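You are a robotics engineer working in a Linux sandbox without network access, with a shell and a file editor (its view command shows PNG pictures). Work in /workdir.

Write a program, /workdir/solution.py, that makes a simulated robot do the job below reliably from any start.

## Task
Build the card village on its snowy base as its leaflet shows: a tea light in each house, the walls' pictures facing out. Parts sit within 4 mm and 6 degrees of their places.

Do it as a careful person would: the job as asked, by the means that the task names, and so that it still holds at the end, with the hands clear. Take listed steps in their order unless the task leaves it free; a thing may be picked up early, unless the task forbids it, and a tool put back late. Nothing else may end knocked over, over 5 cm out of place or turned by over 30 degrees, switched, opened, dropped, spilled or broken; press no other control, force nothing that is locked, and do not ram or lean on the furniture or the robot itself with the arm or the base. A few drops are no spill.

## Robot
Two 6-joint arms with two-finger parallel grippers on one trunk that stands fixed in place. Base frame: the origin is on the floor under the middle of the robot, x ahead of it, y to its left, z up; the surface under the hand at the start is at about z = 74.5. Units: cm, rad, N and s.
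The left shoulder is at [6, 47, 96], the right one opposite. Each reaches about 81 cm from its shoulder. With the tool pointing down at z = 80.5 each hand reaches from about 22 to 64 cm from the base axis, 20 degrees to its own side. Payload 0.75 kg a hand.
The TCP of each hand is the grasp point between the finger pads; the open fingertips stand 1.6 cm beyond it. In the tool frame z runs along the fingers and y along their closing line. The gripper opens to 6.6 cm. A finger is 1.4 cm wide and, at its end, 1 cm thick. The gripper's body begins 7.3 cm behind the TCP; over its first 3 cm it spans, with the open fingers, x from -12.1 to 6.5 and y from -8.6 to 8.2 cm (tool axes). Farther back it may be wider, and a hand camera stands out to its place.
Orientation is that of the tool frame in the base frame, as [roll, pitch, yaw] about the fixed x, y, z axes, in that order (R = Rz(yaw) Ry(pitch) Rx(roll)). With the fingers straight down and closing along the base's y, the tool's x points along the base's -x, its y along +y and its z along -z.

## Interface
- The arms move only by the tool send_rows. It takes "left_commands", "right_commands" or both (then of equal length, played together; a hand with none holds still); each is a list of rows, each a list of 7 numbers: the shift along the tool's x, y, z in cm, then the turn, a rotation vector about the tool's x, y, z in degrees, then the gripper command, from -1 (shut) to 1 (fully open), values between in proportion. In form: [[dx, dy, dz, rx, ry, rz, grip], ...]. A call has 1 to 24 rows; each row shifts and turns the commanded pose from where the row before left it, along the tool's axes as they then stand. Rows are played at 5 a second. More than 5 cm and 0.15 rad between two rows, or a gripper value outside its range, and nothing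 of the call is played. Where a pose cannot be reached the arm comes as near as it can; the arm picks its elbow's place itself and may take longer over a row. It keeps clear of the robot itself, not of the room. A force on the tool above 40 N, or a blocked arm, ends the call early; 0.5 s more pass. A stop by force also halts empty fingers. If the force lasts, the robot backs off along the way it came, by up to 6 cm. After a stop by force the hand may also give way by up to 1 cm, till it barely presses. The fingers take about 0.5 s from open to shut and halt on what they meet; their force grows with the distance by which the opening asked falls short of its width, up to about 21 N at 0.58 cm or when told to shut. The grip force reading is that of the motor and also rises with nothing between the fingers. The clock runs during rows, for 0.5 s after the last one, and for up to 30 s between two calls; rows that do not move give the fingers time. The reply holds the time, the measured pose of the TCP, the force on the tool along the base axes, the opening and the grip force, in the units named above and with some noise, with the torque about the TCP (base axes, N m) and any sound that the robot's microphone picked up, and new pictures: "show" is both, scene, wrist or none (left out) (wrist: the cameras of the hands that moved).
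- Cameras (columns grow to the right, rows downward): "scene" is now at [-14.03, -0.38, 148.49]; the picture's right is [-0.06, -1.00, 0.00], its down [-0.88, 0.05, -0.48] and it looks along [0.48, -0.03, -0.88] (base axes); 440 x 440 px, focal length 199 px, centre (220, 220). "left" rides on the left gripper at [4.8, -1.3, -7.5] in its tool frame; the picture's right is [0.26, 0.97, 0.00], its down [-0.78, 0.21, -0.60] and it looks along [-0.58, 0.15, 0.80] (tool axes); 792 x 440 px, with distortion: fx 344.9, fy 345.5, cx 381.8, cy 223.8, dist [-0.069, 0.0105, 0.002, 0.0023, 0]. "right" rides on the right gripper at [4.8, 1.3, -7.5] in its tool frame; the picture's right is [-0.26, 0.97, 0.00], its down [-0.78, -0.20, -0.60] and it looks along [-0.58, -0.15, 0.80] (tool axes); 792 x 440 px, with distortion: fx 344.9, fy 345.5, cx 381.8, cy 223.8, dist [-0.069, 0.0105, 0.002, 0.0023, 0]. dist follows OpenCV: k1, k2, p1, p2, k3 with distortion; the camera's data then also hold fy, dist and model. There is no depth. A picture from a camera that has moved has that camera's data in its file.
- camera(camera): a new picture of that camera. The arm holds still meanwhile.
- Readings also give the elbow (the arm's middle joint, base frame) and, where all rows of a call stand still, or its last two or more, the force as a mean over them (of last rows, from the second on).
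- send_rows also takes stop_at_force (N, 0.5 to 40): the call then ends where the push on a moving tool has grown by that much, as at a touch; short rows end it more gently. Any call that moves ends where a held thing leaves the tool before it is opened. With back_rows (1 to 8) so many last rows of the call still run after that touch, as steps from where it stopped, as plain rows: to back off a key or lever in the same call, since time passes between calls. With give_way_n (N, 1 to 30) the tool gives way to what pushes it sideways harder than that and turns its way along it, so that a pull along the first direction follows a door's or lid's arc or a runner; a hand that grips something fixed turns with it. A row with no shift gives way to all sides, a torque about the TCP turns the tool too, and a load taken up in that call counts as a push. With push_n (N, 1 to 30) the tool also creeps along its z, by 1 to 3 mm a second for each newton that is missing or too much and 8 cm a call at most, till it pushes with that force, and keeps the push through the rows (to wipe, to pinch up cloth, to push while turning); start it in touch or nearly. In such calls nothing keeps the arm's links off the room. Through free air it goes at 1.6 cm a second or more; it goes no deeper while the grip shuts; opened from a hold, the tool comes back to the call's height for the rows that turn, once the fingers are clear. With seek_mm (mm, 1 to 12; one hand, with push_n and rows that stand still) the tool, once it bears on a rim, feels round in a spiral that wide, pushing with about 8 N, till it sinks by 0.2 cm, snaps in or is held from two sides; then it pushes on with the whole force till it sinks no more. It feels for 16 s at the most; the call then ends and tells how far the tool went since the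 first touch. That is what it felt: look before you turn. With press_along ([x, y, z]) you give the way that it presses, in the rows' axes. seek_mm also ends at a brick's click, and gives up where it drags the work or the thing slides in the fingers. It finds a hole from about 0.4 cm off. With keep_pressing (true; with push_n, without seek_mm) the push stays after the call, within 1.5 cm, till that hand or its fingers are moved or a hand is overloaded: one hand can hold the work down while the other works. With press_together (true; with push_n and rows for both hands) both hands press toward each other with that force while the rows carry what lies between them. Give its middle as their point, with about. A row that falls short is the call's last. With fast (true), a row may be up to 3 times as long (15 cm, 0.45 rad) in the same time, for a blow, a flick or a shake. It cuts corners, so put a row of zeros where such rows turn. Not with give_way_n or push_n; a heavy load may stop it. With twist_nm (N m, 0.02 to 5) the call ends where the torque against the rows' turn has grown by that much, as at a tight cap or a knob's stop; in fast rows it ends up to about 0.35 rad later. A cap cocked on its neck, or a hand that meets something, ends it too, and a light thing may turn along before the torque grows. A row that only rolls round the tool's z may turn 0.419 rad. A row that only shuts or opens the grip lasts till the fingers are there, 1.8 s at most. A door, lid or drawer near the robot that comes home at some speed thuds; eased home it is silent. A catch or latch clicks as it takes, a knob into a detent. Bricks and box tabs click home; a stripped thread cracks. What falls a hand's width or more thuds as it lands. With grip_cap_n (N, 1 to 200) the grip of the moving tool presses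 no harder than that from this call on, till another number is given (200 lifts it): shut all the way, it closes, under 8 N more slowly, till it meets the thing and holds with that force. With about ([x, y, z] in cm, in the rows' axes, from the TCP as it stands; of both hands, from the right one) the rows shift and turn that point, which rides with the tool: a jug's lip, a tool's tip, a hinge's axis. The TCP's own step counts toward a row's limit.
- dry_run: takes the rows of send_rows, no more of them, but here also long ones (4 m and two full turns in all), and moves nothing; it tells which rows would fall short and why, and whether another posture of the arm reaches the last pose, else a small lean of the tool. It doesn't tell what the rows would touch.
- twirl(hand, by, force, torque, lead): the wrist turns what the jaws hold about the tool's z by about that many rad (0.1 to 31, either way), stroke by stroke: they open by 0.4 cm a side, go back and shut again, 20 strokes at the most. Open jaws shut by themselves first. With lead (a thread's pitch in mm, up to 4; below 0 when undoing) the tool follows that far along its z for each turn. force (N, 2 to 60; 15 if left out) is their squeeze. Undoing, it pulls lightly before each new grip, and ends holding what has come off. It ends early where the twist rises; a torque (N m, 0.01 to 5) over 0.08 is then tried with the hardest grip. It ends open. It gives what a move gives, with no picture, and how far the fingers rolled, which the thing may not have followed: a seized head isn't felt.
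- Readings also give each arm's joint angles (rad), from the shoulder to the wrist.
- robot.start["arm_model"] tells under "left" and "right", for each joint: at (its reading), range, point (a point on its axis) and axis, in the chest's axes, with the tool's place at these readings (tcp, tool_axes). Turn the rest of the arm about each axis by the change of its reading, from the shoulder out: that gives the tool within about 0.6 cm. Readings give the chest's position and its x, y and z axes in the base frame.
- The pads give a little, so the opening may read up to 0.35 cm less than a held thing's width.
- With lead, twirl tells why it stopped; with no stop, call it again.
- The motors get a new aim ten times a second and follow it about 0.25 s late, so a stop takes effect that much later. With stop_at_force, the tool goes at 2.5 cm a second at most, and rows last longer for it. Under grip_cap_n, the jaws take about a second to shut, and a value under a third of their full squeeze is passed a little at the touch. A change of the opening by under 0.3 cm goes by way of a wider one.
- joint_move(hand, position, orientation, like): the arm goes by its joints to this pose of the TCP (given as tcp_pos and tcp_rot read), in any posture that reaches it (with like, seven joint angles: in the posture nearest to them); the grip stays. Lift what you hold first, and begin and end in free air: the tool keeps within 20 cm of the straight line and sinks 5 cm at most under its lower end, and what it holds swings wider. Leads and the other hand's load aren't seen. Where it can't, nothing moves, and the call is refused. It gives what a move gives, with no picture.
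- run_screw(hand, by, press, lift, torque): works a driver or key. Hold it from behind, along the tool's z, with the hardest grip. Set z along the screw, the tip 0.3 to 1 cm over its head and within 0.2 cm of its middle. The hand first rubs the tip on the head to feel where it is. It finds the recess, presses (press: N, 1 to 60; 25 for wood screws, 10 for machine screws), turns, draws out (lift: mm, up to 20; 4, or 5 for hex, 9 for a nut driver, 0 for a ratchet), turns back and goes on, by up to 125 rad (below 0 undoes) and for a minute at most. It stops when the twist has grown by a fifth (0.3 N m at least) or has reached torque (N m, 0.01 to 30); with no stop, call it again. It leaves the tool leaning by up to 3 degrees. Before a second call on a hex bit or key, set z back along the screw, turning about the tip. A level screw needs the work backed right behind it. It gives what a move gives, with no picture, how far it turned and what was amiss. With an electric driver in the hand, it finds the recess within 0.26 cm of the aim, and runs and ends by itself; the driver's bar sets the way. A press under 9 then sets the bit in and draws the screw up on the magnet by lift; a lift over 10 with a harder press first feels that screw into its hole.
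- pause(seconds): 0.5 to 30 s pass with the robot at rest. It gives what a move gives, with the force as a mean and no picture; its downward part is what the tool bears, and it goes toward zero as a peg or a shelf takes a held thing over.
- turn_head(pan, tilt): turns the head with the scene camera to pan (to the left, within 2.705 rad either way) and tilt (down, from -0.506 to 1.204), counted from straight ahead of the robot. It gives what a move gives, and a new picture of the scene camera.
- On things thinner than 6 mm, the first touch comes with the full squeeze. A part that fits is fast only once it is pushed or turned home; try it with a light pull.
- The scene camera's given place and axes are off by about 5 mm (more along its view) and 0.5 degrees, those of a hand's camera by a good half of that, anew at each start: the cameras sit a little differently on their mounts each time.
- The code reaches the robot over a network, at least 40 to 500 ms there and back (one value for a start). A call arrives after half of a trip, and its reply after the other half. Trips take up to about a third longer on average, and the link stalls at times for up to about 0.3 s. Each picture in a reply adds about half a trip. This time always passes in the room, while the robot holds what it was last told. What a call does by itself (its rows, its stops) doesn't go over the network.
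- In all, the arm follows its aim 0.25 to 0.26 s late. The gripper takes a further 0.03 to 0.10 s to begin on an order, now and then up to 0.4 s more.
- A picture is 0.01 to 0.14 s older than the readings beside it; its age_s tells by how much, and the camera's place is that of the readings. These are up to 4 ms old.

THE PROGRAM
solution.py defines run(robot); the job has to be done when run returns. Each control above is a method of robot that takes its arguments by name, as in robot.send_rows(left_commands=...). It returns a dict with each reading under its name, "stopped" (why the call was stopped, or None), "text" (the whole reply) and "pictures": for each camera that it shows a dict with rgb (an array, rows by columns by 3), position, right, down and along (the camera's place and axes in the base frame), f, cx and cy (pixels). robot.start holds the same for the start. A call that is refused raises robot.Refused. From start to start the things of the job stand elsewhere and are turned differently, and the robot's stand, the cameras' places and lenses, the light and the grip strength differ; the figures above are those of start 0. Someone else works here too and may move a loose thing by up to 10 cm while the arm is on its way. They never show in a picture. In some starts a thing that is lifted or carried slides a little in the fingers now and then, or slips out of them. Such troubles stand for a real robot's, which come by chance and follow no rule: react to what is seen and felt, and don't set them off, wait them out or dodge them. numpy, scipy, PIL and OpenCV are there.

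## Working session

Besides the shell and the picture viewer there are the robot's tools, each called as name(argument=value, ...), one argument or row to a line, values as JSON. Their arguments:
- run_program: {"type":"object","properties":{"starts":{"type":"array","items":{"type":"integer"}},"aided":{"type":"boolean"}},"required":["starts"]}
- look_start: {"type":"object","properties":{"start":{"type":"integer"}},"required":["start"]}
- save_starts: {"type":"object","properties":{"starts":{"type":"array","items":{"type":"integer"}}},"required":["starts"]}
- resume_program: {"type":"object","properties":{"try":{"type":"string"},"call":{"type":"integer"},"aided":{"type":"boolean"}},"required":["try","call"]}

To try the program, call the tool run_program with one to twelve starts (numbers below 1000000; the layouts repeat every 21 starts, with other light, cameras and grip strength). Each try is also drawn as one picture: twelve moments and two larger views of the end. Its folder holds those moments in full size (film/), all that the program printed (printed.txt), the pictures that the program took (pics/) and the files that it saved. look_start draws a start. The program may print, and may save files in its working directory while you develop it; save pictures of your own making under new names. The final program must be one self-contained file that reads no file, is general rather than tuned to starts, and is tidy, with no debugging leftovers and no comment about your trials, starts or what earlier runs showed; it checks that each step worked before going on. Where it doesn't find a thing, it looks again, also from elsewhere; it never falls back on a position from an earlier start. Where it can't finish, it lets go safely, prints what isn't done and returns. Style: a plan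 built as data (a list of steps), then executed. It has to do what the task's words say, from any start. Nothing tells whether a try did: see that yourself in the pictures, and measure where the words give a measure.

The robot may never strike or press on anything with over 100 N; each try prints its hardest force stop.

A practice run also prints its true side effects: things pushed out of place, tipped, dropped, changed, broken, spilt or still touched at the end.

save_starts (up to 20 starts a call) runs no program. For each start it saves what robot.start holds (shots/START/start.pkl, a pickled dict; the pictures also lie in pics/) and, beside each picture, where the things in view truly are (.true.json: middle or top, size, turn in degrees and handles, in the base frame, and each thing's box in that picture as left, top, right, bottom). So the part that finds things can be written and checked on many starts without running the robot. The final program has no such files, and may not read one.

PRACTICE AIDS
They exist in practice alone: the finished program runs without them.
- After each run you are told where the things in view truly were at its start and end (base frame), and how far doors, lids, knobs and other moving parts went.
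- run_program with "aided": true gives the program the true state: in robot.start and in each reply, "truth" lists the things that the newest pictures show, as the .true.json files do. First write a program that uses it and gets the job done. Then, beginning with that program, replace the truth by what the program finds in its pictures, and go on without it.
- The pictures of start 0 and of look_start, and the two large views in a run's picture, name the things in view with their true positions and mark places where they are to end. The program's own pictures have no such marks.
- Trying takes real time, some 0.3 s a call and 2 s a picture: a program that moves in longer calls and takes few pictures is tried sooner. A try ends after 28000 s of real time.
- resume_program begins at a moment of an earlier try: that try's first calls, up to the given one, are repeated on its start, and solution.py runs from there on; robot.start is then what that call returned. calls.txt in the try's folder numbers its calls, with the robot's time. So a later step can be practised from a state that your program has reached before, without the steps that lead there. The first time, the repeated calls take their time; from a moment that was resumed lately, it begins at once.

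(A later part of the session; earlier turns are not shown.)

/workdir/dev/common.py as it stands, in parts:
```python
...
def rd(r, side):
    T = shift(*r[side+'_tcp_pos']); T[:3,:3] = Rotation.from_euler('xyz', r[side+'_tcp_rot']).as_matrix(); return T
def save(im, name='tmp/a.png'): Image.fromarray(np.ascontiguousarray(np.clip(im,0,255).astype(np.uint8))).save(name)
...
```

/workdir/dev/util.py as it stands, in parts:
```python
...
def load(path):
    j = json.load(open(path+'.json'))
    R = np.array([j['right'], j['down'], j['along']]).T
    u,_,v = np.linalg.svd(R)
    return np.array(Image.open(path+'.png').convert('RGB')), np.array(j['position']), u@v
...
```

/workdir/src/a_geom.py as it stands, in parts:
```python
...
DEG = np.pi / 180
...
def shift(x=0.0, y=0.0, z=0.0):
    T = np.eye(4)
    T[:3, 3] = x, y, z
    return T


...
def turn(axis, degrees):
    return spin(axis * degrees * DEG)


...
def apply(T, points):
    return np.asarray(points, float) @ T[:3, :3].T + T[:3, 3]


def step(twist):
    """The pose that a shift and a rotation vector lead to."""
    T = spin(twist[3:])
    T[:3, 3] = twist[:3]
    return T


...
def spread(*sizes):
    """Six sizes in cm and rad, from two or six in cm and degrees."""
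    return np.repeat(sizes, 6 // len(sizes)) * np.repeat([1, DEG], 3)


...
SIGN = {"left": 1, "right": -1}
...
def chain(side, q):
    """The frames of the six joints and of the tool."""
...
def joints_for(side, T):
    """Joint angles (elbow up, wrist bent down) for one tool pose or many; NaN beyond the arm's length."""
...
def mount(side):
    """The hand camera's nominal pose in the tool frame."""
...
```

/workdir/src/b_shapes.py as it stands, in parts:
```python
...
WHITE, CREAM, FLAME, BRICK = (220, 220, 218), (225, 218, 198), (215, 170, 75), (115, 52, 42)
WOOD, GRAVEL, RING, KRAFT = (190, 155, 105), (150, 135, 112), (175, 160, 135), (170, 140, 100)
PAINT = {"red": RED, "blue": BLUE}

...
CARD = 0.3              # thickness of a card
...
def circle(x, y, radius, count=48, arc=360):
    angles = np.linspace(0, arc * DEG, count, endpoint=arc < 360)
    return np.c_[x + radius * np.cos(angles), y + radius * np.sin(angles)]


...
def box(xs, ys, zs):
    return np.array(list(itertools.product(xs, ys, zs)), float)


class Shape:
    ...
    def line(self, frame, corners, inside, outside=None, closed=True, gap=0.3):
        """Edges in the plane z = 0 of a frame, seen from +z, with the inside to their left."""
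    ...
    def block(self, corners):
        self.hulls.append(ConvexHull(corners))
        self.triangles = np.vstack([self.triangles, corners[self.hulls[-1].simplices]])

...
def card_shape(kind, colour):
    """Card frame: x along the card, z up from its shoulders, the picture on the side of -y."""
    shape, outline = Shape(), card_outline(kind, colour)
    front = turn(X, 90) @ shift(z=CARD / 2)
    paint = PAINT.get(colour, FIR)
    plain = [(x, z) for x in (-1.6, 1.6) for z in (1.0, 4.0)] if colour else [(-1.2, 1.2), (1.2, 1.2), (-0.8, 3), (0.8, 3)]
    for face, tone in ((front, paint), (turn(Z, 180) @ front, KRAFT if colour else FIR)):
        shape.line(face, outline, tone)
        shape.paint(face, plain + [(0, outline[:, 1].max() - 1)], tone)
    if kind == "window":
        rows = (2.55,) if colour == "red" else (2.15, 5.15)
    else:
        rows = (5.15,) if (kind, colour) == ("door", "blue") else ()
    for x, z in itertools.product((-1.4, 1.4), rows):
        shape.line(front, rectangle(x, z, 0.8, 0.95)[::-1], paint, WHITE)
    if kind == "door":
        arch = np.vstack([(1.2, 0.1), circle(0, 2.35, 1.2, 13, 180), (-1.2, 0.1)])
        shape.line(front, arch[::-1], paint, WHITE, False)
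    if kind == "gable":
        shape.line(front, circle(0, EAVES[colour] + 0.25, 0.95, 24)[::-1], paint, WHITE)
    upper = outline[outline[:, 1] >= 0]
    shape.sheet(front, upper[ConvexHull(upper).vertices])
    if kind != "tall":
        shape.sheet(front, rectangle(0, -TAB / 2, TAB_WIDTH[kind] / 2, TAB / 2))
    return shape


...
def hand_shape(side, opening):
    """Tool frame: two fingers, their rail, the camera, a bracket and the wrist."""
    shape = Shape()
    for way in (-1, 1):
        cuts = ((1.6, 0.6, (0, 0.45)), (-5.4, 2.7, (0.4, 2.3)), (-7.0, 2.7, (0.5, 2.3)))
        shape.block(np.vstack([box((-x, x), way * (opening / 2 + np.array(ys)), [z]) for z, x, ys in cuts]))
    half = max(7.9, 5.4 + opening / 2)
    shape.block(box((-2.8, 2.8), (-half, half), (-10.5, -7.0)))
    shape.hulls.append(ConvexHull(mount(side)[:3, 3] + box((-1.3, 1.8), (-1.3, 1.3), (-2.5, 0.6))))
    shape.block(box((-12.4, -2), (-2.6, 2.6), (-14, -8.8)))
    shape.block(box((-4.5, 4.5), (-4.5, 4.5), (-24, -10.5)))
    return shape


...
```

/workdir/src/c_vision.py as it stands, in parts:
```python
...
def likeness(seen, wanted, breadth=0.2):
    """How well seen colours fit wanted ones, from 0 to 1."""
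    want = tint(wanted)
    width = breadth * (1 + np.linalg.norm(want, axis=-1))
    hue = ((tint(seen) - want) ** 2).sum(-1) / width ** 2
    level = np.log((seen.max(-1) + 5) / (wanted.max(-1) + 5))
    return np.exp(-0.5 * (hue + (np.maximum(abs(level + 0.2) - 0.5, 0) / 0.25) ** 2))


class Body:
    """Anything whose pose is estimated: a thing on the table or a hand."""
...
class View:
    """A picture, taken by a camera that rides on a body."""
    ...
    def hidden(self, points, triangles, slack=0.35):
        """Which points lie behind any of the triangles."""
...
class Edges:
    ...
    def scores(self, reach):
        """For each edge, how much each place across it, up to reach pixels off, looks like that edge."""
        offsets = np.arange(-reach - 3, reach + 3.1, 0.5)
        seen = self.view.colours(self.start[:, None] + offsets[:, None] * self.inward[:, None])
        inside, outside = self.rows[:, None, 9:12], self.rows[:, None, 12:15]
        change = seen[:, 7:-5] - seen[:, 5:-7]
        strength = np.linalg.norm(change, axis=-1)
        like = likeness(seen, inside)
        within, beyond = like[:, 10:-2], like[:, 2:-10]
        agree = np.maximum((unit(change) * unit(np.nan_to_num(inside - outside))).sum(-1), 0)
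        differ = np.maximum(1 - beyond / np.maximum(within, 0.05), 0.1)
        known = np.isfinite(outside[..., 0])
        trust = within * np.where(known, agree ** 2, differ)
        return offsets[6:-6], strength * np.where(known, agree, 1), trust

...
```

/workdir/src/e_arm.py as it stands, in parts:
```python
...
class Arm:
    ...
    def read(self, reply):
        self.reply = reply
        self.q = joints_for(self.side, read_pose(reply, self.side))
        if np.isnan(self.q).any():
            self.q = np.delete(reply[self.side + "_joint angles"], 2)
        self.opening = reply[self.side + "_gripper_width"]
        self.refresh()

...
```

```bash
cd /workdir && for f in harness aid e12 dry fake plan3 plan4 lg sh layouts common; do echo "=== $f"; cat dev/$f.py; done; ls runs; ls runs/016_start0 | head -30; ls shots/0 shots/0/pics
```

```text
=== harness


import pickle, time, os
from PIL import Image
np.set_printoptions(suppress=True, precision=2, linewidth=200)
def overlay(edges, k=2):
    im = cv2.resize(np.clip(edges.view.image,0,255).astype(np.uint8), None, fx=k, fy=k, interpolation=cv2.INTER_CUBIC)
    e, _, pts = edges.errors(); px = edges.view.pixels(pts)
    for p, w, x in zip(px, edges.weight, e):
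        c = (0,255,0) if w > 0 and abs(x) < 1 else (255,255,0) if w > 0 else (255,0,255)
        cv2.circle(im, tuple(int(round(v*16)) for v in (p+0.5)*k-0.5), 16, c, -1, cv2.LINE_AA, 4)
    return im[::-1, ::-1] if edges.view.size[0] > 500 else im
CLOCK=dict(pic=0,move=0,t0=time.time())
class Spy:
    def __init__(s, robot, n=0): s.r, s.n, s.start, s.Refused, s.log, s.last = robot, n, robot.start, robot.Refused, [], robot.start
    def __getattr__(s, name):
        if name.startswith('__'): raise AttributeError(name)
        f = getattr(s.r, name)
        def g(**kw):
            t=time.time(); out = f(**kw); CLOCK['pic' if out.get('pictures') else 'move']+=time.time()-t; s.n += 1; s.last = out
            s.log.append((s.n, name, kw, {k: v for k, v in out.items() if k not in ('pictures', 'text', 'truth')}))
            for l in out['text'].split('\n'):
                if not l.startswith(('left_', 'right_', 'clock', 'chest', 'head pan')) and 'joints allow' not in l and l.strip() and name != 'camera' and name != 'turn_head': print('   !', s.n, l[:200])
            return out
        return g
def fmt(w):
    if isinstance(w, (tuple, list, np.ndarray)):
        try: return '[' + ' '.join(f'{float(x):.2f}' for x in w) + ']'
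        except Exception: return str(w)
    return f'{w:.2f}' if isinstance(w, (float, np.floating)) else str(w)
def note(self, *words, sets=None):
    print(self.robot.n, *map(fmt, words))
    for i, e in enumerate(sets or []):
        Image.fromarray(np.ascontiguousarray(overlay(e))).save(f'o{self.robot.n:04d}_{i}.jpg', quality=88)
Bench.note = note
CLASSES = {}
class P(pickle.Pickler):
    def persistent_id(s, o):
        if isinstance(o, Spy): return 'robot'
        if isinstance(o, type) and globals().get(o.__name__) is o and o.__module__ == Bench.__module__: return o.__name__
def keep(b, name=None):
    with open(name or f'state{b.robot.n:04d}.pkl', 'wb') as f: P(f).dump(b)
    print('   kept', b.robot.n)
def restore(path, robot):
    class U(pickle.Unpickler):
        def persistent_load(s, pid): return robot if pid == 'robot' else globals()[pid]
    return U(open(path, 'rb')).load()
def dump(b): print('real',round(time.time()-CLOCK['t0']),'pic',round(CLOCK['pic']),'move',round(CLOCK['move']),'cpu',round(time.process_time())); pickle.dump(b.robot.log, open('log.pkl', 'wb'))
=== aid

def from_truth(b, truth, leaf=17):
    t=[t for t in truth if t['name']=='village base'][0]
    b.base=Body('base',shift(*t['centre'][:2],TABLE+BOARD)@turn(Z,t['yaw']),base_shape()); 
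    g={t['size'][2]:np.array(t['centre'][:2]) for t in truth if t['name']=='gable wall'}
    d={t['size'][2]:np.array(t['centre'][:2]) for t in truth if t['name']=='door wall'}
    v=g[11.0]-d[11.0]; R=shift(*g[9.0],TABLE+BOARD)@turn(Z,np.degrees(np.arctan2(v[1],v[0])))@shift(3.15,-3.1)
    b.rack=Body('rack',R,rack_shape()); 
    b.parts=[Part(*x) for x in rack_places(b.rack)]
    for t in truth:
        if t['name'] in('snowy roof','battery tea light'):
            b.parts.append(Part('roof' if 'roof' in t['name'] else 'light',None,on_table(shift(*t['centre'][:2])@turn(Z,t['yaw']))))
    b.clutter=apply(R,[(u,leaf+h*0.35,h-1.4) for u in range(-26,22) for h in range(0,26)]+[(u,v,4) for u in range(-50,-32) for v in range(-22,5)])
LEAF=[17.5,18,17,17,14,16,21,15,16,11,20,12,15,11,12,12,19,18,19,14,15]
=== e12

STEPS=[[("light","red",0),("light","blue",0)],
 [(k,h,s) for h in PLOTS for k,s in WALL_SIDES if k!='window'],[(k,h,s) for h in PLOTS for k,s in WALL_SIDES if k=='window'],
 [("roof",h,0) for h in PLOTS],[("short",h,0) for h in PLOTS],[("tall",h,0) for h in PLOTS]]
def experiment(b):
    b.__class__=Builder
    from_truth(b,[t for c in ('scene','left','right') for t in __import__('json').load(open(f'/workdir/shots/0/pics/000_{c}.true.json'))['things'] if c=='scene'],17.5)
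    b.tow(shift(-2.3)@b.rack.pose@turn(Z,3.5))
    b.park(b.arms[0]); b.park(b.arms[1]); keep(b)
    b.moves=b.schedule([[Job(b.base,*j) for j in st] for st in STEPS],iter(range(3)))
    print([(m.part.name,round(m.price,1)) for m in b.moves])
    for m in b.moves[:3]:
        b.deliver(m.part,m.job.place); keep(b)
def run(robot):
    robot=Spy(robot,55); b=restore('/workdir/runs/011_start0/state0055.pkl',robot)
    try: experiment(b)
    finally: dump(b)
=== dry
# run solution.py's experiment on the kinematic stand-in, from a kept state
import os,sys; os.chdir('/workdir')
exec(open('dev/fake.py').read())
exec(open('dev/harness.py').read()); exec(open('dev/aid.py').read()); sighted=lambda *a: True; exec(open(sys.argv[1]).read())
F=Fake(int(sys.argv[3]) if len(sys.argv)>3 else 0); b=restore(sys.argv[2],Spy(F))
for a in b.arms: F.T[a.side]=forward(a.side,a.aim); F.w[a.side]=a.opening; a.lead*=0
Bench.look=lambda s,*a,**k: []
os.chdir('tmp'); experiment(b)
=== fake
# kinematic stand-in, to catch plain errors before a try
exec(open('dev/layouts.py').read().split("if __name__=='__main__':\n    ims")[0])
class Fake:
    Refused=RuntimeError
    def __init__(s,n):
        s.start=pickle.load(open(f'shots/{n}/start.pkl','rb')); s.start['truth']=truth(n); s.T={k:rd(s.start,k) for k in SIGN}; s.w=dict.fromkeys(SIGN,6.6); s.o={}
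    def reply(s):
        r=dict(s.start); r['text']=''; r['stopped']=None
        for k in SIGN: r[k+'_tcp_pos']=s.T[k][:3,3].tolist(); r[k+'_tcp_rot']=Rotation.from_matrix(s.T[k][:3,:3]).as_euler('xyz').tolist(); r[k+'_gripper_width']=s.w[k]
        return r
    def joint_move(s,**k): return s.reply()
    def camera(s,**k): return s.reply()
    def send_rows(s,**k):
        for side in SIGN:
            for row in k.get(side+'_commands',[]):
                assert np.linalg.norm(row[:3])<5 and np.linalg.norm(row[3:6])<8.59, row
                s.T[side]=s.T[side]@step(np.array(row[:6])*spread(1,1)); s.w[side]=(row[6]+1)*3.3 if row[6]>-1 else s.w[side]-1.35*s.o.get(side,1); s.o[side]=row[6]>-1
        return s.reply()
=== plan3
exec(open('dev/fake.py').read()); exec(open('dev/aid.py').read())
STEPS=[[("light","red",0),("light","blue",0)],
 [(k,h,s) for h in PLOTS for k,s in WALL_SIDES if k!='window'],[(k,h,s) for h in PLOTS for k,s in WALL_SIDES if k=='window'],
 [("roof",h,0) for h in PLOTS],[("short",h,0) for h in PLOTS],[("tall",h,0) for h in PLOTS]]
def tl(g): return round(np.degrees(np.arccos(-g.pose[2,2])))
for s in map(int,sys.argv[1:]):
  for tow in ((0,0),(2,0),(3.8,0),(3,2.5),(3,-2.5)):
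    F=Fake(s); b=Router(F); from_truth(b,F.start['truth'],LEAF[s]); b.floor=TABLE; t0=time.time(); out=[]
    b.rack.pose=shift(-tow[0],tow[1])@b.rack.pose
    for p in b.parts: p.pose=p.place.pose
    moves=b.schedule([[Job(b.base,*j) for j in st] for st in STEPS],iter(range(3))); t1=time.time()
    for m in moves or []:
        price,legs=b.route(m.part,m.job.place)
        out.append(f"{m.job.house[0]}{m.job.kind[:2]}:"+'+'.join(l.arm.side[0]+str(tl(l.grip)) for l in legs)+f'({price:.1f})')
        p=m.part; p.done=True; p.place=m.job.place; p.pose=p.place.pose
    print(s,tow,f'{t1-t0:.0f}s',round(sum(m.price for m in moves or [])),' '.join(out),flush=True)
    if moves: break
=== plan4
exec(open('dev/fake.py').read()); exec(open('dev/aid.py').read())
for s in map(int,sys.argv[1:]):
    F=Fake(s); b=Bench(F); from_truth(b,F.start['truth'],LEAF[s]); b.floor=TABLE; R=Router(b)
    for p in b.parts:
        if p.kind in('door','gable'): p.place=village_place(b.base,p.kind,p.colour,0 if p.kind=='door' else 180); p.pose=p.place.pose
    def show(p,place):
        v=R.visits(p,place,b.obstacles(p)); G=grips(p.kind,p.colour); out={}
        for (arm,i),x in v.items():
            g=G[i].pose; t=round(np.degrees(np.arctan2(g[0,2],-g[2,2]))); k=(arm.side[0],t); out[k]=min(out.get(k,9),x.price+G[i].price)
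        return ' '.join(f'{a}{t}:{c:.1f}' for (a,t),c in sorted(out.items()))
    for p in b.parts:
        if p.kind=='window': print(s,p.name,p.pose[:2,3].round(),show(p,p.place))
    for h in PLOTS:
        p=[p for p in b.parts if p.name==h+' window'][0]
        for side in (90,270):
            pl=village_place(b.base,'window',h,side); print(s,'goal',h,side,pl.pose[:2,3].round(),show(p,pl))
=== lg
exec(open('dev/common.py').read())
L=pickle.load(open(f'runs/{sys.argv[1]}/log.pkl','rb')); a,b=int(sys.argv[2]),int(sys.argv[3]); prev={}
np.set_printoptions(precision=1)
for n,name,kw,r in L:
    for side in SIGN:
        T=rd(r,side); q=joints_for(side,T)
        if a<=n<=b and side+'_commands' in kw and side in prev:
            C=prev[side][0]
            for row in kw[side+'_commands']: C=C@step(np.array(row[:6])*spread(1,1))
            print(n,side[0],len(kw[side+'_commands']),'cmd dq',(joints_for(side,C)-prev[side][1])*1000,'dq',(q-prev[side][1])*1000,'dp mm',(T[:3,3]-prev[side][0][:3,3])*10,'F',r[side+'_force'],r[side+'_gripper_width'])
        prev[side]=T,q
=== sh
import sys, numpy as np
from PIL import Image
# sh.py cols scale crop(x0,y0,x1,y1 or -) files...
cols, scale, crop, files = int(sys.argv[1]), float(sys.argv[2]), sys.argv[3], sys.argv[4:]
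ims=[]
for f in files:
    im=Image.open(f).convert('RGB')
    if f.endswith(('left.png','right.png')): im=im.rotate(180).resize((1584,880),Image.LANCZOS)
    if crop!='-': im=im.crop(tuple(map(int,crop.split(','))))
    ims.append(im.resize((int(im.size[0]*scale),int(im.size[1]*scale)),Image.LANCZOS))
w,h=max(i.size[0] for i in ims),max(i.size[1] for i in ims)
W=Image.new('RGB',(cols*w,((len(ims)+cols-1)//cols)*h))
for i,im in enumerate(ims): W.paste(im,((i%cols)*w,(i//cols)*h))
W.save('/workdir/tmp/b.png')
=== layouts
exec(open('dev/id1.py').read().split("if __name__")[0])
def truth(s):
    tr=[]
    for c in ('scene','left','right'):
        for t in json.load(open(f'shots/{s}/pics/000_{c}.true.json'))['things']:
            if not any(t['centre']==u['centre'] for u in tr): tr.append(t)
    return tr
def pic_pose(p):
    T=shift(*p['position']); u,_,v=np.linalg.svd(np.array([p['right'],p['down'],p['along']]).T); T[:3,:3]=u@v; return T
if __name__=='__main__':
    ims=[]
    for s in range(20):
        tr=truth(s); base,rack,cards=world(tr)
        loc=lambda n:[(tuple(apply(inverse(rack.pose),t['centre'])[:2].round(1).tolist()),round((t['yaw']-np.degrees(np.arctan2(rack.pose[1,0],rack.pose[0,0])))%180)) for t in tr if t['name']==n]
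        print(s,'rack',rack.pose[:2,3].round(1),np.degrees(np.arctan2(rack.pose[1,0],rack.pose[0,0])).round(1),'base',loc('village base'),'lights',[a for a,b in loc('battery tea light')],'roofs',loc('snowy roof'))
        st=pickle.load(open(f'shots/{s}/start.pkl','rb')); p=st['pictures']['scene']
        v=View(p,Body('c',pic_pose(p)),np.eye(4))
        U,V=np.meshgrid(np.arange(-48,48,0.25),np.arange(45,-32,-0.25))
        im=v.colours(v.pixels(apply(rack.pose,np.stack([U,V,U*0-1.4],-1)))).clip(0,255).astype(np.uint8)
        for vv in (10,20): cv2.line(im,(0,(45-vv)*4),(384,(45-vv)*4),(0,255,0),1)
        cv2.putText(im,str(s),(3,18),0,0.6,(255,255,0),2); ims.append(im)
    save(np.vstack([np.hstack(ims[i:i+4]) for i in range(0,20,4)]),'tmp/b.png')
=== common
import sys, pickle, glob, json, time
from PIL import Image
for _f in sorted(glob.glob('/workdir/src/[a-z]_*.py')): exec(compile(open(_f).read(), _f, 'exec'))
np.set_printoptions(suppress=True, precision=3, linewidth=220)
def rd(r, side):
    T = shift(*r[side+'_tcp_pos']); T[:3,:3] = Rotation.from_euler('xyz', r[side+'_tcp_rot']).as_matrix(); return T
def save(im, name='tmp/a.png'): Image.fromarray(np.ascontiguousarray(np.clip(im,0,255).astype(np.uint8))).save(name)
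def overlay(edges, k=2):
    im = cv2.resize(np.clip(edges.view.image,0,255).astype(np.uint8), None, fx=k, fy=k, interpolation=cv2.INTER_CUBIC)
    e, _, pts = edges.errors(); px = edges.view.pixels(pts)
    for p, w, x in zip(px, edges.weight, e):
        c = (0,255,0) if w > 0 and abs(x) < 1 else (255,255,0) if w > 0 else (255,0,255)
        cv2.circle(im, tuple(int(round(v*16)) for v in (p+0.5)*k-0.5), 16, c, -1, cv2.LINE_AA, 4)
    return im
002_start1
003_start0
004_start0
005_start0
006_start0
006_start1
006_start9
007_start0
008_start0
009_start0
010_start0
011_start0
012_start0
013_start0
014_start0
015_start0
016_start0
calls.txt
film
film.png
log.pkl
o0060_0.jpg
o0068_0.jpg
o0074_0.jpg
o0080_0.jpg
o0085_0.jpg
o0085_1.jpg
o0087_0.jpg
o0087_1.jpg
o0099_0.jpg
o0099_1.jpg
o0102_0.jpg
o0102_1.jpg
o0108_0.jpg
pics
printed.txt
solution.py
state0071.pkl
state0102.pkl
shots/0:
pics
start.pkl

shots/0/pics:
000_left.json
000_left.png
000_left.true.json
000_right.json
000_right.png
000_right.true.json
000_scene.json
000_scene.png
000_scene.true.json
```

View /workdir/start0/pics/000_scene.png

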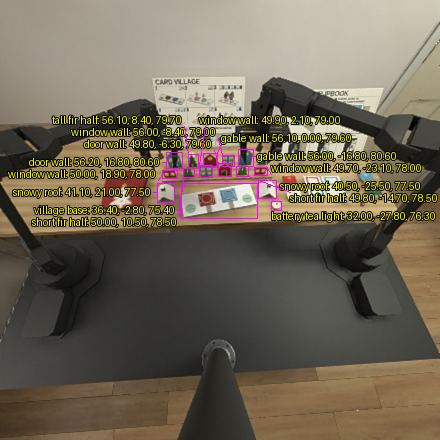

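```bash
cd /workdir && for r in 006_start0 006_start1 006_start9 007_start0 016_start0; do echo $r; ls -l --time-style=full-iso runs/$r | awk '{print $7,$9}' | sort | sed -n '2,4p;$p'; tail -2 runs/$r/calls.txt | cut -c1-150; done; tail -50 runs/016_start0/printed.txt | cut -c1-220
```

```text
006_start0
00:00:00.000000000 calls.txt
00:00:00.000000000 film.png
09:09:46.008022984 solution.py
09:15:11.736108927 film
95 203.9 s send_rows
96 207.4 s send_rows
006_start1
00:00:00.000000000 calls.txt
00:00:00.000000000 film.png
09:09:45.826887168 solution.py
09:15:13.480108968 film
95 209.6 s send_rows
96 213.5 s send_rows
006_start9
00:00:00.000000000 calls.txt
00:00:00.000000000 film.png
09:09:45.154513384 solution.py
09:15:49.172109815 film
95 245.7 s send_rows
96 249.5 s send_rows
007_start0
00:00:00.000000000 calls.txt
00:00:00.000000000 film.png
09:29:06.124319277 solution.py
09:32:13.484133172 film
218 200.5 s send_rows
219 205.4 s send_rows
016_start0
00:00:00.000000000 calls.txt
00:00:00.000000000 film.png
10:44:05.318047335 solution.py
10:47:23.152240180 film
107 354.6 s send_rows
108 355.4 s send_rows
60 before red gable [84.00 101.00]
64 shut 0.19 [-0.16 -0.06 -0.07 0.06 0.25 0.43]
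68 towed [-0.68 0.95 -0.04 2.32 0.02 -0.81]
   kept 71
[('light', np.float64(1.5)), ('light', np.float64(3.8)), ('blue gable', 1.0), ('red door', np.float64(1.0)), ('blue door', np.float64(1.0)), ('red gable', np.float64(2.3)), ('red window', 1.7), ('red window', 1.7), ('blu
71 LEG light right [-0.28 0.00 -2.33 0.00 15.00 0.00] 1.50
74 before light [46.00 48.00]
78 shut 3.62 [0.15 -0.13 0.20 0.02 0.15 -0.16]
80 lifted 3.62 [30.00 48.00] [0.20 -0.01 0.10 0.10 0.17 0.00]
85 hover [(np.int64(23), np.int64(46)), (np.int64(13), np.int64(41))] [-0.11 0.40 2.49 0.31 0.49 -0.11] hold [0.18 0.01 0.14 0.11 0.39 0.00]
86 way [-0.04 0.26 -0.12 0.49 0.40 -0.24] [0.90 1.20 2.70]
87 mouth [(np.int64(27), np.int64(46)), (np.int64(17), np.int64(46))] [-0.04 0.23 0.55 0.30 0.40 -0.23] hold [0.18 0.01 0.14 0.01 0.50 0.00]
97 settled False [0.02 -0.05 0.42 -0.36 -0.02 0.00]
98 down [0.01 0.08 0.07 0.09 0.10 -0.13] [-2.00 -2.20 6.30]
99 in [(np.int64(28), np.int64(46)), (np.int64(21), np.int64(46))] [0.00 0.07 0.06 0.11 0.54 -0.09] hold [0.17 0.01 0.15 0.07 0.94 0.00]
102 placed [54.00 96.00] [0.02 0.08 0.02 0.67 -0.37 -0.00]
   kept 102
   kept 102
102 LEG blue gable right [-0.00 0.00 -8.50 0.00 5.00 0.00] 1.02
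108 before blue gable [37.00 105.00]
real 179 pic 24 move 121 cpu 32
Traceback (most recent call last):
  File "solution.py", line 1399, in run
    try: experiment(b)
         ~~~~~~~~~~^^^
  File "solution.py", line 1396, in experiment
    b.deliver(m.part,m.job.place); keep(b)
    ~~~~~~~~~^^^^^^^^^^^^^^^^^^^^
  File "solution.py", line 1319, in deliver
    self.take(part, leg)
    ~~~~~~~~~^^^^^^^^^^^
  File "solution.py", line 1238, in take
    self.grasp(part, arm, leg.grip, leg.pick.place)
    ~~~~~~~~~~^^^^^^^^^^^^^^^^^^^^^^^^^^^^^^^^^^^^^
  File "solution.py", line 1228, in grasp
    raise Trouble(f"the {part.name} is not where it was")
<run_path>.Trouble: the blue gable is not where it was
```

View /workdir/tmp/b.png

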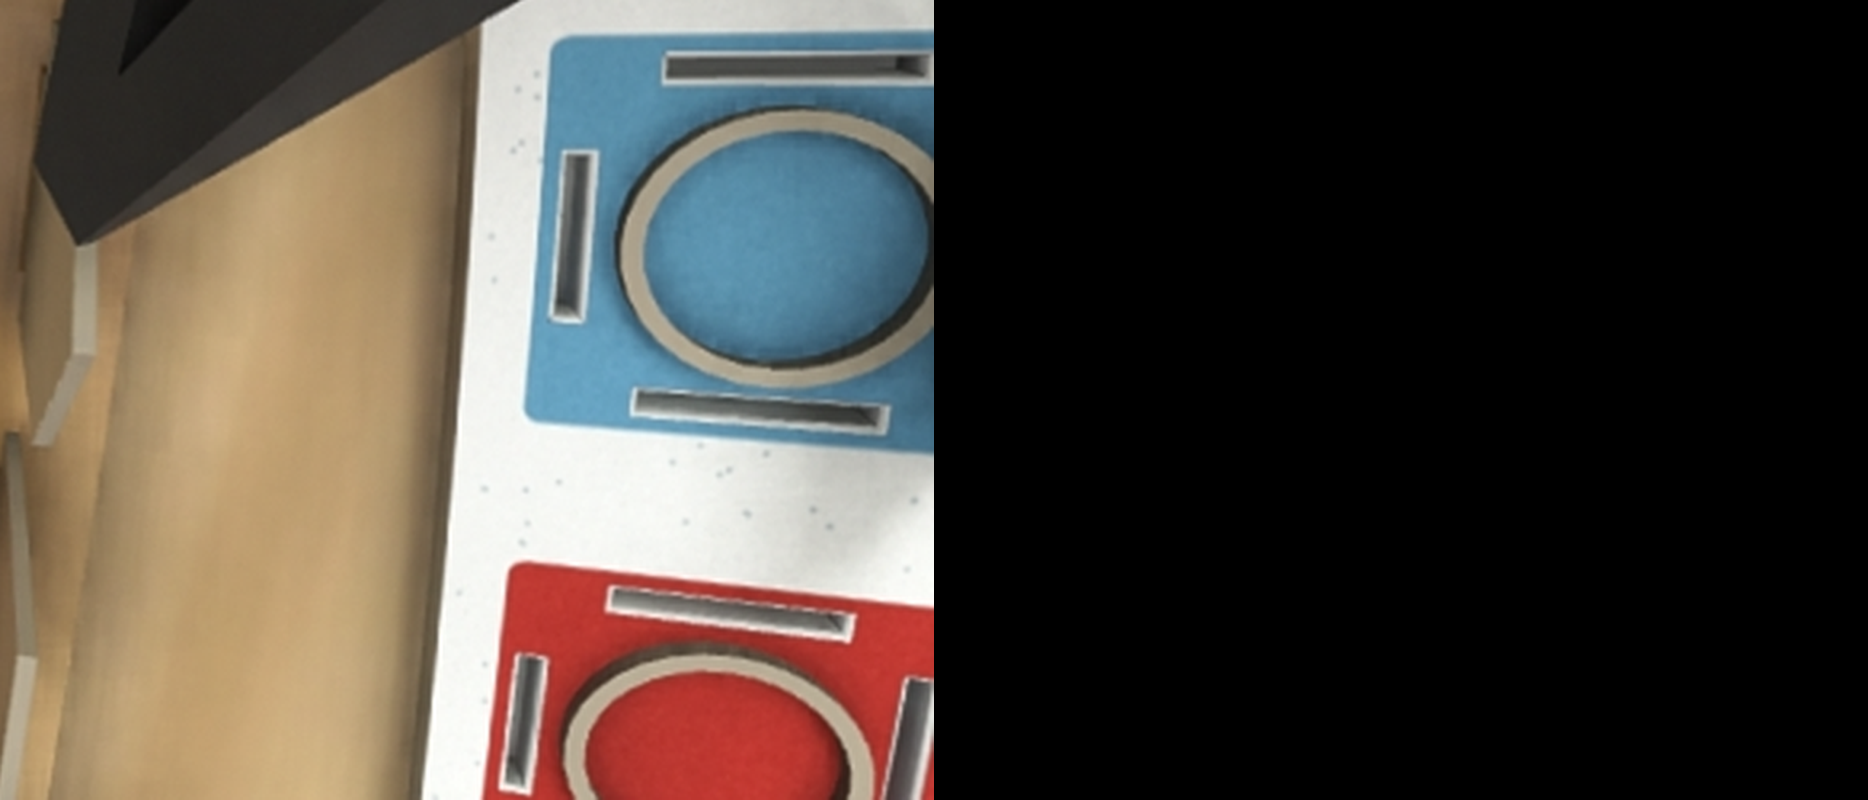

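```bash
cd /workdir && df -h . | tail -1; ls runs/015_start0/pics | grep png | tr '\n' ' '; ls runs/016_start0/pics | grep png | tr '\n' ' '; python dev/sh.py 2 0.6 - $(ls runs/016_start0/pics/*.png | grep -v scene | sed -n '3,4p;$p') $(ls runs/015_start0/pics/*.png | grep -v scene | sed -n '3,5p')
```

```text
/dev/vda        252G  2.9G   79G   4% /
144_left.png 144_right.png 147_left.png 147_right.png 154_left.png 161_left.png 161_right.png 163_right.png 165_right.png 167_right.png 168_left.png 168_right.png 088_left.png 097_left.png 105_right.png 111_right.png 117_left.png 117_right.png 119_left.png 119_right.png 132_left.png 132_right.png 135_left.png 135_right.png 142_right.png 
```

View /workdir/tmp/b.png

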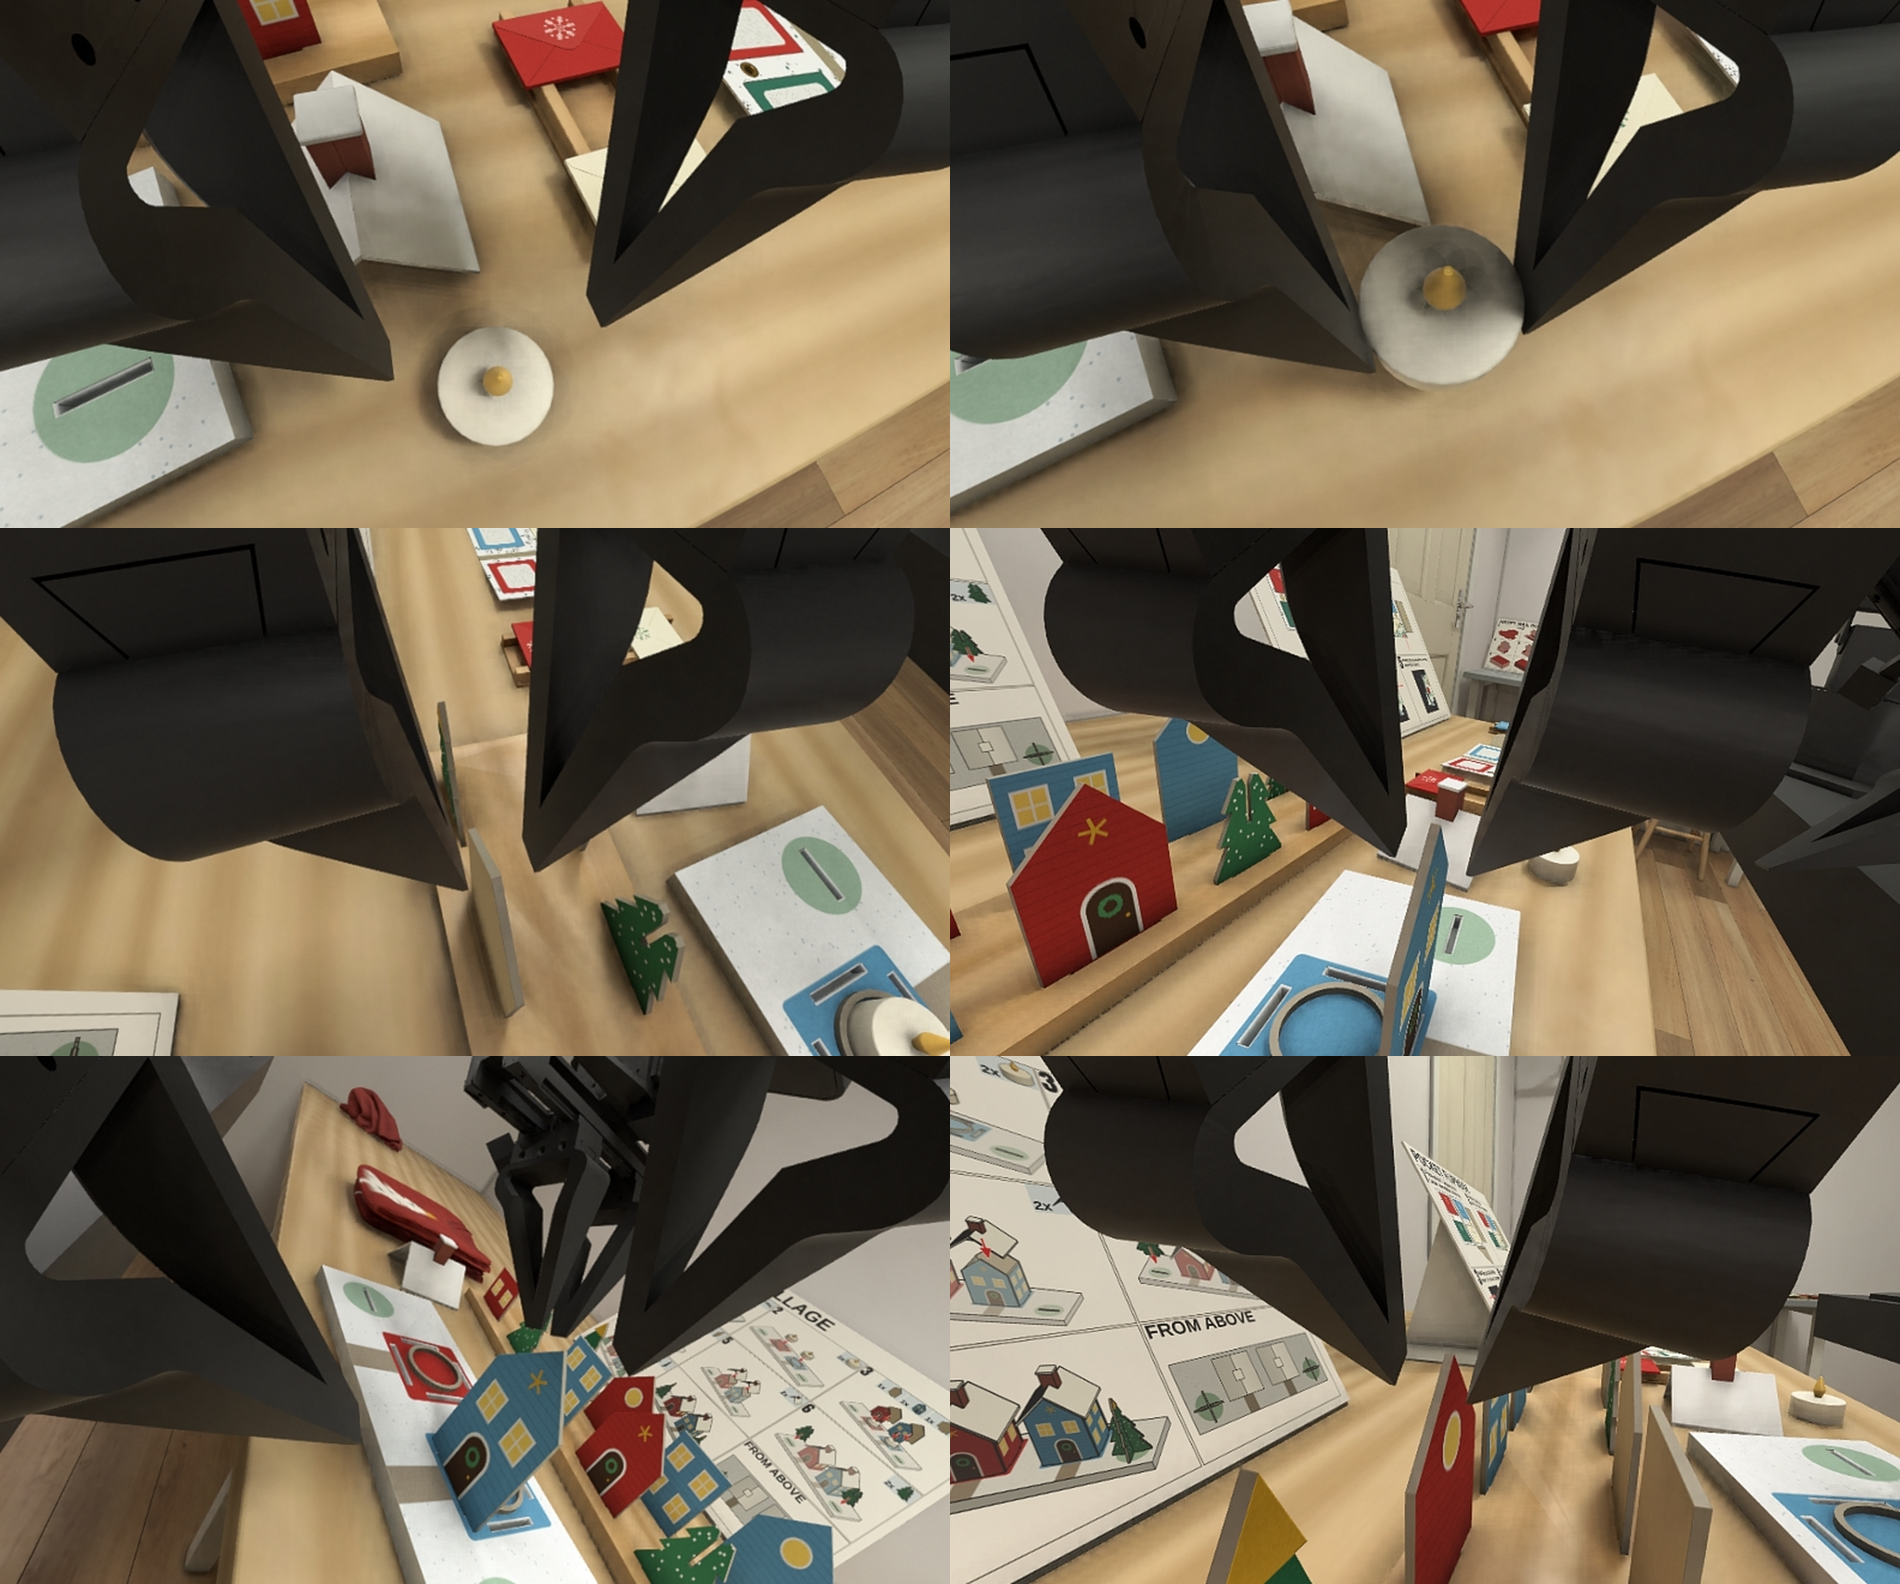

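```bash
cd /workdir && cat > dev/m8.py <<'EOF'
exec(open('dev/layouts.py').read().split("if __name__=='__main__':\n    ims")[0])
st=pickle.load(open('shots/0/start.pkl','rb'))
ims=[]
for f,side,op in (('runs/016_start0/pics/142_right.png','right',1.6),('runs/015_start0/pics/147_left.png','left',1.6),('runs/015_start0/pics/147_right.png','right',6.6),('runs/016_start0/pics/111_right.png','right',3.62)):
    p=dict(st['pictures'][side]); p['rgb']=np.array(Image.open(f).convert('RGB'))
    v=View(p,Body('h',np.eye(4)),mount(side)); im=p['rgb'].copy()
    U,V=np.meshgrid(np.arange(0,792,6),np.arange(0,440,6))
    n=cv2.undistortPoints(np.stack([U,V],-1).reshape(-1,1,2).astype(float),np.array([[v.focal[0],0,v.centre[0]],[0,v.focal[1],v.centre[1]],[0,0,1]]),np.array(v.distortion))[:,0]
    pts=apply(v.pose,np.c_[n,np.ones(len(n))]*30)
    h=v.hidden(pts,hand_shape(side,op).triangles)
    for u,w in zip(U.ravel()[h],V.ravel()[h]): cv2.circle(im,(int(u),int(w)),1,(0,255,0),-1)
    ims.append(im[::-1,::-1])
save(np.vstack([np.hstack(ims[:2]),np.hstack(ims[2:])]),'tmp/b.png')
EOF
python - <<'EOF'
import re
s=open('/workdir/src/b_shapes.py').read()
s=s.replace("""        shape.block(np.vstack([box((-x, x), way * (opening / 2 + np.array(ys)), [z]) for z, x, ys in cuts]))
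""","""        shape.block(np.vstack([box((-x, x), way * (opening / 2 + np.array(ys)), [z]) for z, x, ys in cuts]))
        shape.block(box((-2.2, 2.2), way * (opening / 2 + np.array([2.0, 4.6])), (-7.0, -5.3)))
""")
open('/workdir/src/b_shapes.py','w').write(s)
EOF
python dev/m8.py
```

```text
(no output)
```

View /workdir/tmp/b.png

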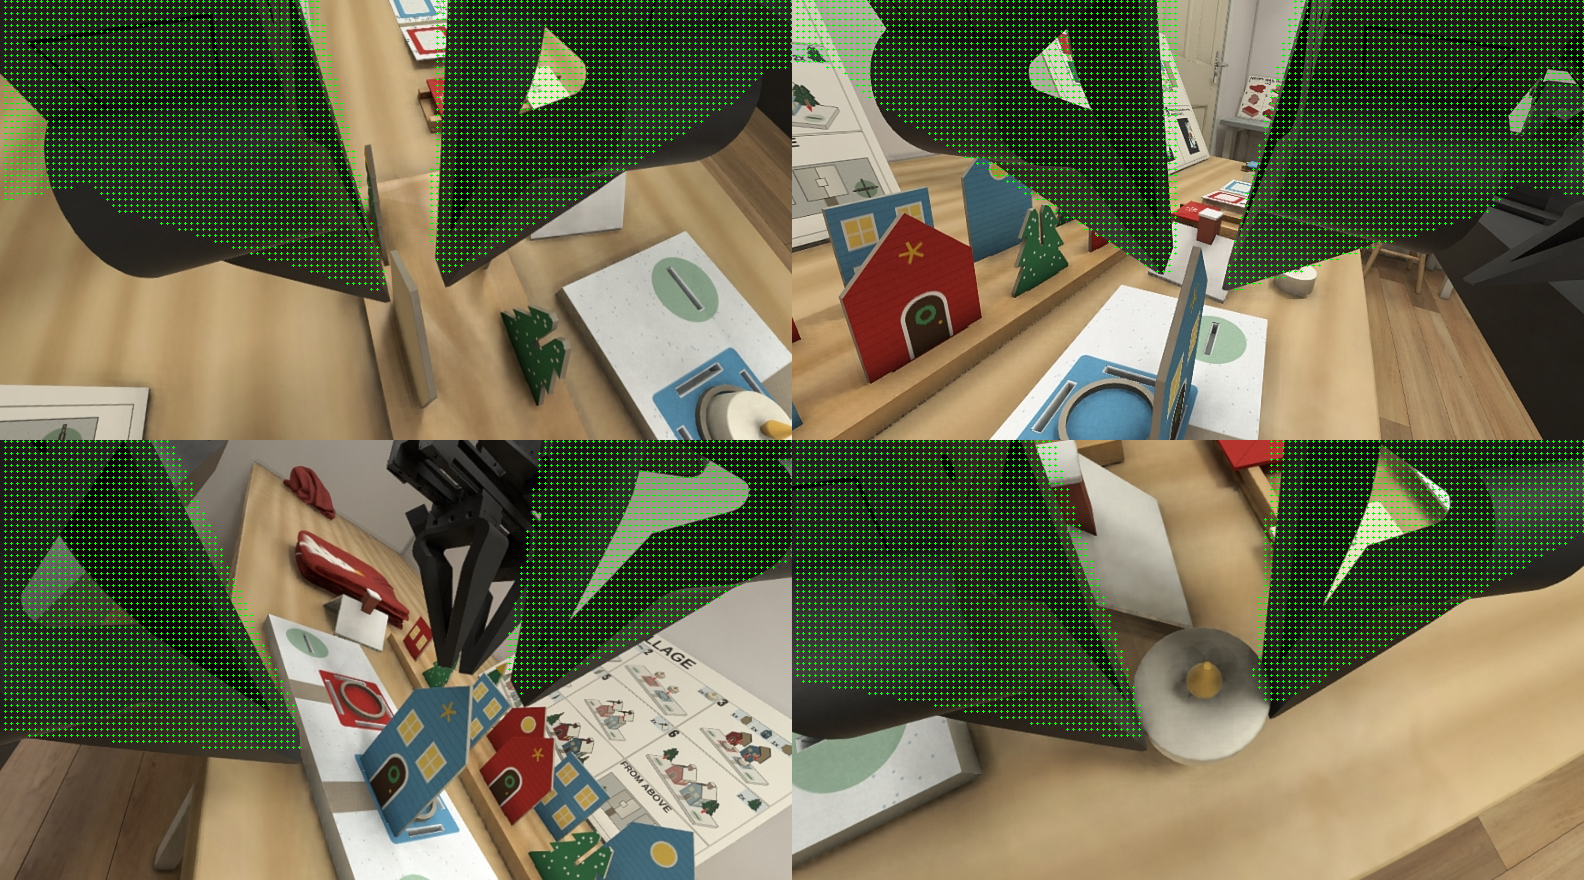

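```bash
cd /workdir && python - <<'EOF'
s=open('src/b_shapes.py').read()
s=s.replace("shape.block(box((-2.2, 2.2), way * (opening / 2 + np.array([2.0, 4.6])), (-7.0, -5.3)))","shape.block(box((-2.8, 2.8), way * (opening / 2 + np.array([2.0, 4.5])), (-7.0, -5.1)))")
s=s.replace("cuts = ((1.6, 0.6, (0, 0.45))","cuts = ((1.6, 0.68, (0, 0.45))")
s=s.replace("WOOD, GRAVEL, RING, KRAFT = (190, 155, 105), (150, 135, 112), (175, 160, 135), (170, 140, 100)","WOOD, GRAVEL, RING, KRAFT = (190, 155, 105), (150, 135, 112), (175, 160, 135), (170, 140, 100)\nCUT, STAR = (165, 155, 135), (190, 150, 35)")
s=s.replace("""    if kind == "window":
        rows = (2.55,)""","""    shape.edges[(shape.edges[:, 2] > 7.5) & (kind == "tall"), 9:12] = STAR
    for a, b in zip(outline, np.roll(outline, -1, 0)):
        length, slope = np.linalg.norm(b - a), np.arctan2(*(b - a)[::-1]) / DEG
        if length > 1.5 and min(abs(a[0]), abs(b[0])) != 0.18:
            for side in (0, 180):
                strip = turn(X, 90) @ shift(*(a + b) / 2) @ turn(Z, slope) @ turn(X, 90) @ turn(Z, side)
                shape.line(strip, [(-length / 2, -CARD / 2), (length / 2, -CARD / 2)], CUT, closed=False, gap=0.45)
    if kind == "window":
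        rows = (2.55,)""")
open('src/b_shapes.py','w').write(s)
s=open('src/c_vision.py').read()
s=s.replace("np.maximum(abs(level + 0.2) - 0.5, 0)","np.maximum(abs(level + 0.3) - 0.6, 0)")
s=s.replace("differ = np.maximum(1 - beyond / np.maximum(within, 0.05), 0.1)","differ = np.maximum(1 - beyond / np.maximum(within, 0.05), 0.25)")
open('src/c_vision.py','w').write(s)
EOF
cat > dev/fr.py <<'EOF'
exec(open('dev/common.py').read())
rows=[]
for run in sys.argv[1:]:
    L=pickle.load(open(f'runs/{run}/log.pkl','rb')); aim={}; prevq={}
    for n,name,kw,r in L:
        for side in SIGN:
            q=joints_for(side,rd(r,side))
            if name=='joint_move' and kw['hand']==side:
                T=shift(*kw['position']); T[:3,:3]=Rotation.from_euler('xyz',kw['orientation']).as_matrix(); aim[side]=T
            elif side+'_commands' in kw and side in aim:
                last=None
                A=[joints_for(side,aim[side])]
                for row in kw[side+'_commands']: aim[side]=aim[side]@step(np.array(row[:6])*spread(1,1)); A.append(joints_for(side,aim[side]))
                A=np.array(A); dl=A[-1]-A[max(0,len(A)-5)]
                F=chain(side,q); reach=np.linalg.norm(F[6][:2,3]-F[0][:2,3]); rw=np.linalg.norm(F[3][:2,3]-F[0][:2,3]); re=np.linalg.norm(F[2][:2,3]-F[0][:2,3])
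                rows.append(np.r_[SIGN[side],len(A)-1,A[-1]-q,q-prevq[side],dl,reach,rw,re,q])
            prevq[side]=q
R=np.array(rows); print(len(R))
for side in (1,-1):
  for j in range(6):
    out=[]
    for sg in (1,-1):
        for big in (0,1):
            m=(R[:,0]==side)&(sg*R[:,8+j]>0.002)&(sg*R[:,14+j]>0.001)&((R[:,1]>3)==big)
            if m.sum()>3:
                y=R[m,2+j]*1000; Xr=np.c_[np.ones(m.sum()),(R[m,20]-50)/10,(R[m,22]-20)/10]; c=np.linalg.lstsq(Xr,y,rcond=None)[0]
                out.append(f'{"+" if sg>0 else "-"}{"L" if big else "s"} n{m.sum():3d} {y.mean():5.1f}±{y.std():3.1f} ({np.std(y-Xr@c):3.1f})')
    print(side,j,' | '.join(out))
EOF
ls runs/*/log.pkl; python dev/fr.py 011_start0 007_start0 008_start0 2>&1 | tail -20
```

```text
runs/004_start0/log.pkl
runs/005_start0/log.pkl
runs/006_start0/log.pkl
runs/006_start1/log.pkl
runs/006_start9/log.pkl
runs/007_start0/log.pkl
runs/011_start0/log.pkl
runs/012_start0/log.pkl
runs/013_start0/log.pkl
runs/014_start0/log.pkl
runs/015_start0/log.pkl
runs/016_start0/log.pkl
Traceback (most recent call last):
  File "/workdir/dev/fr.py", line 5, in <module>
    for n,name,kw,r in L:
        ^^^^^^^^^^^
ValueError: too many values to unpack (expected 4)
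```

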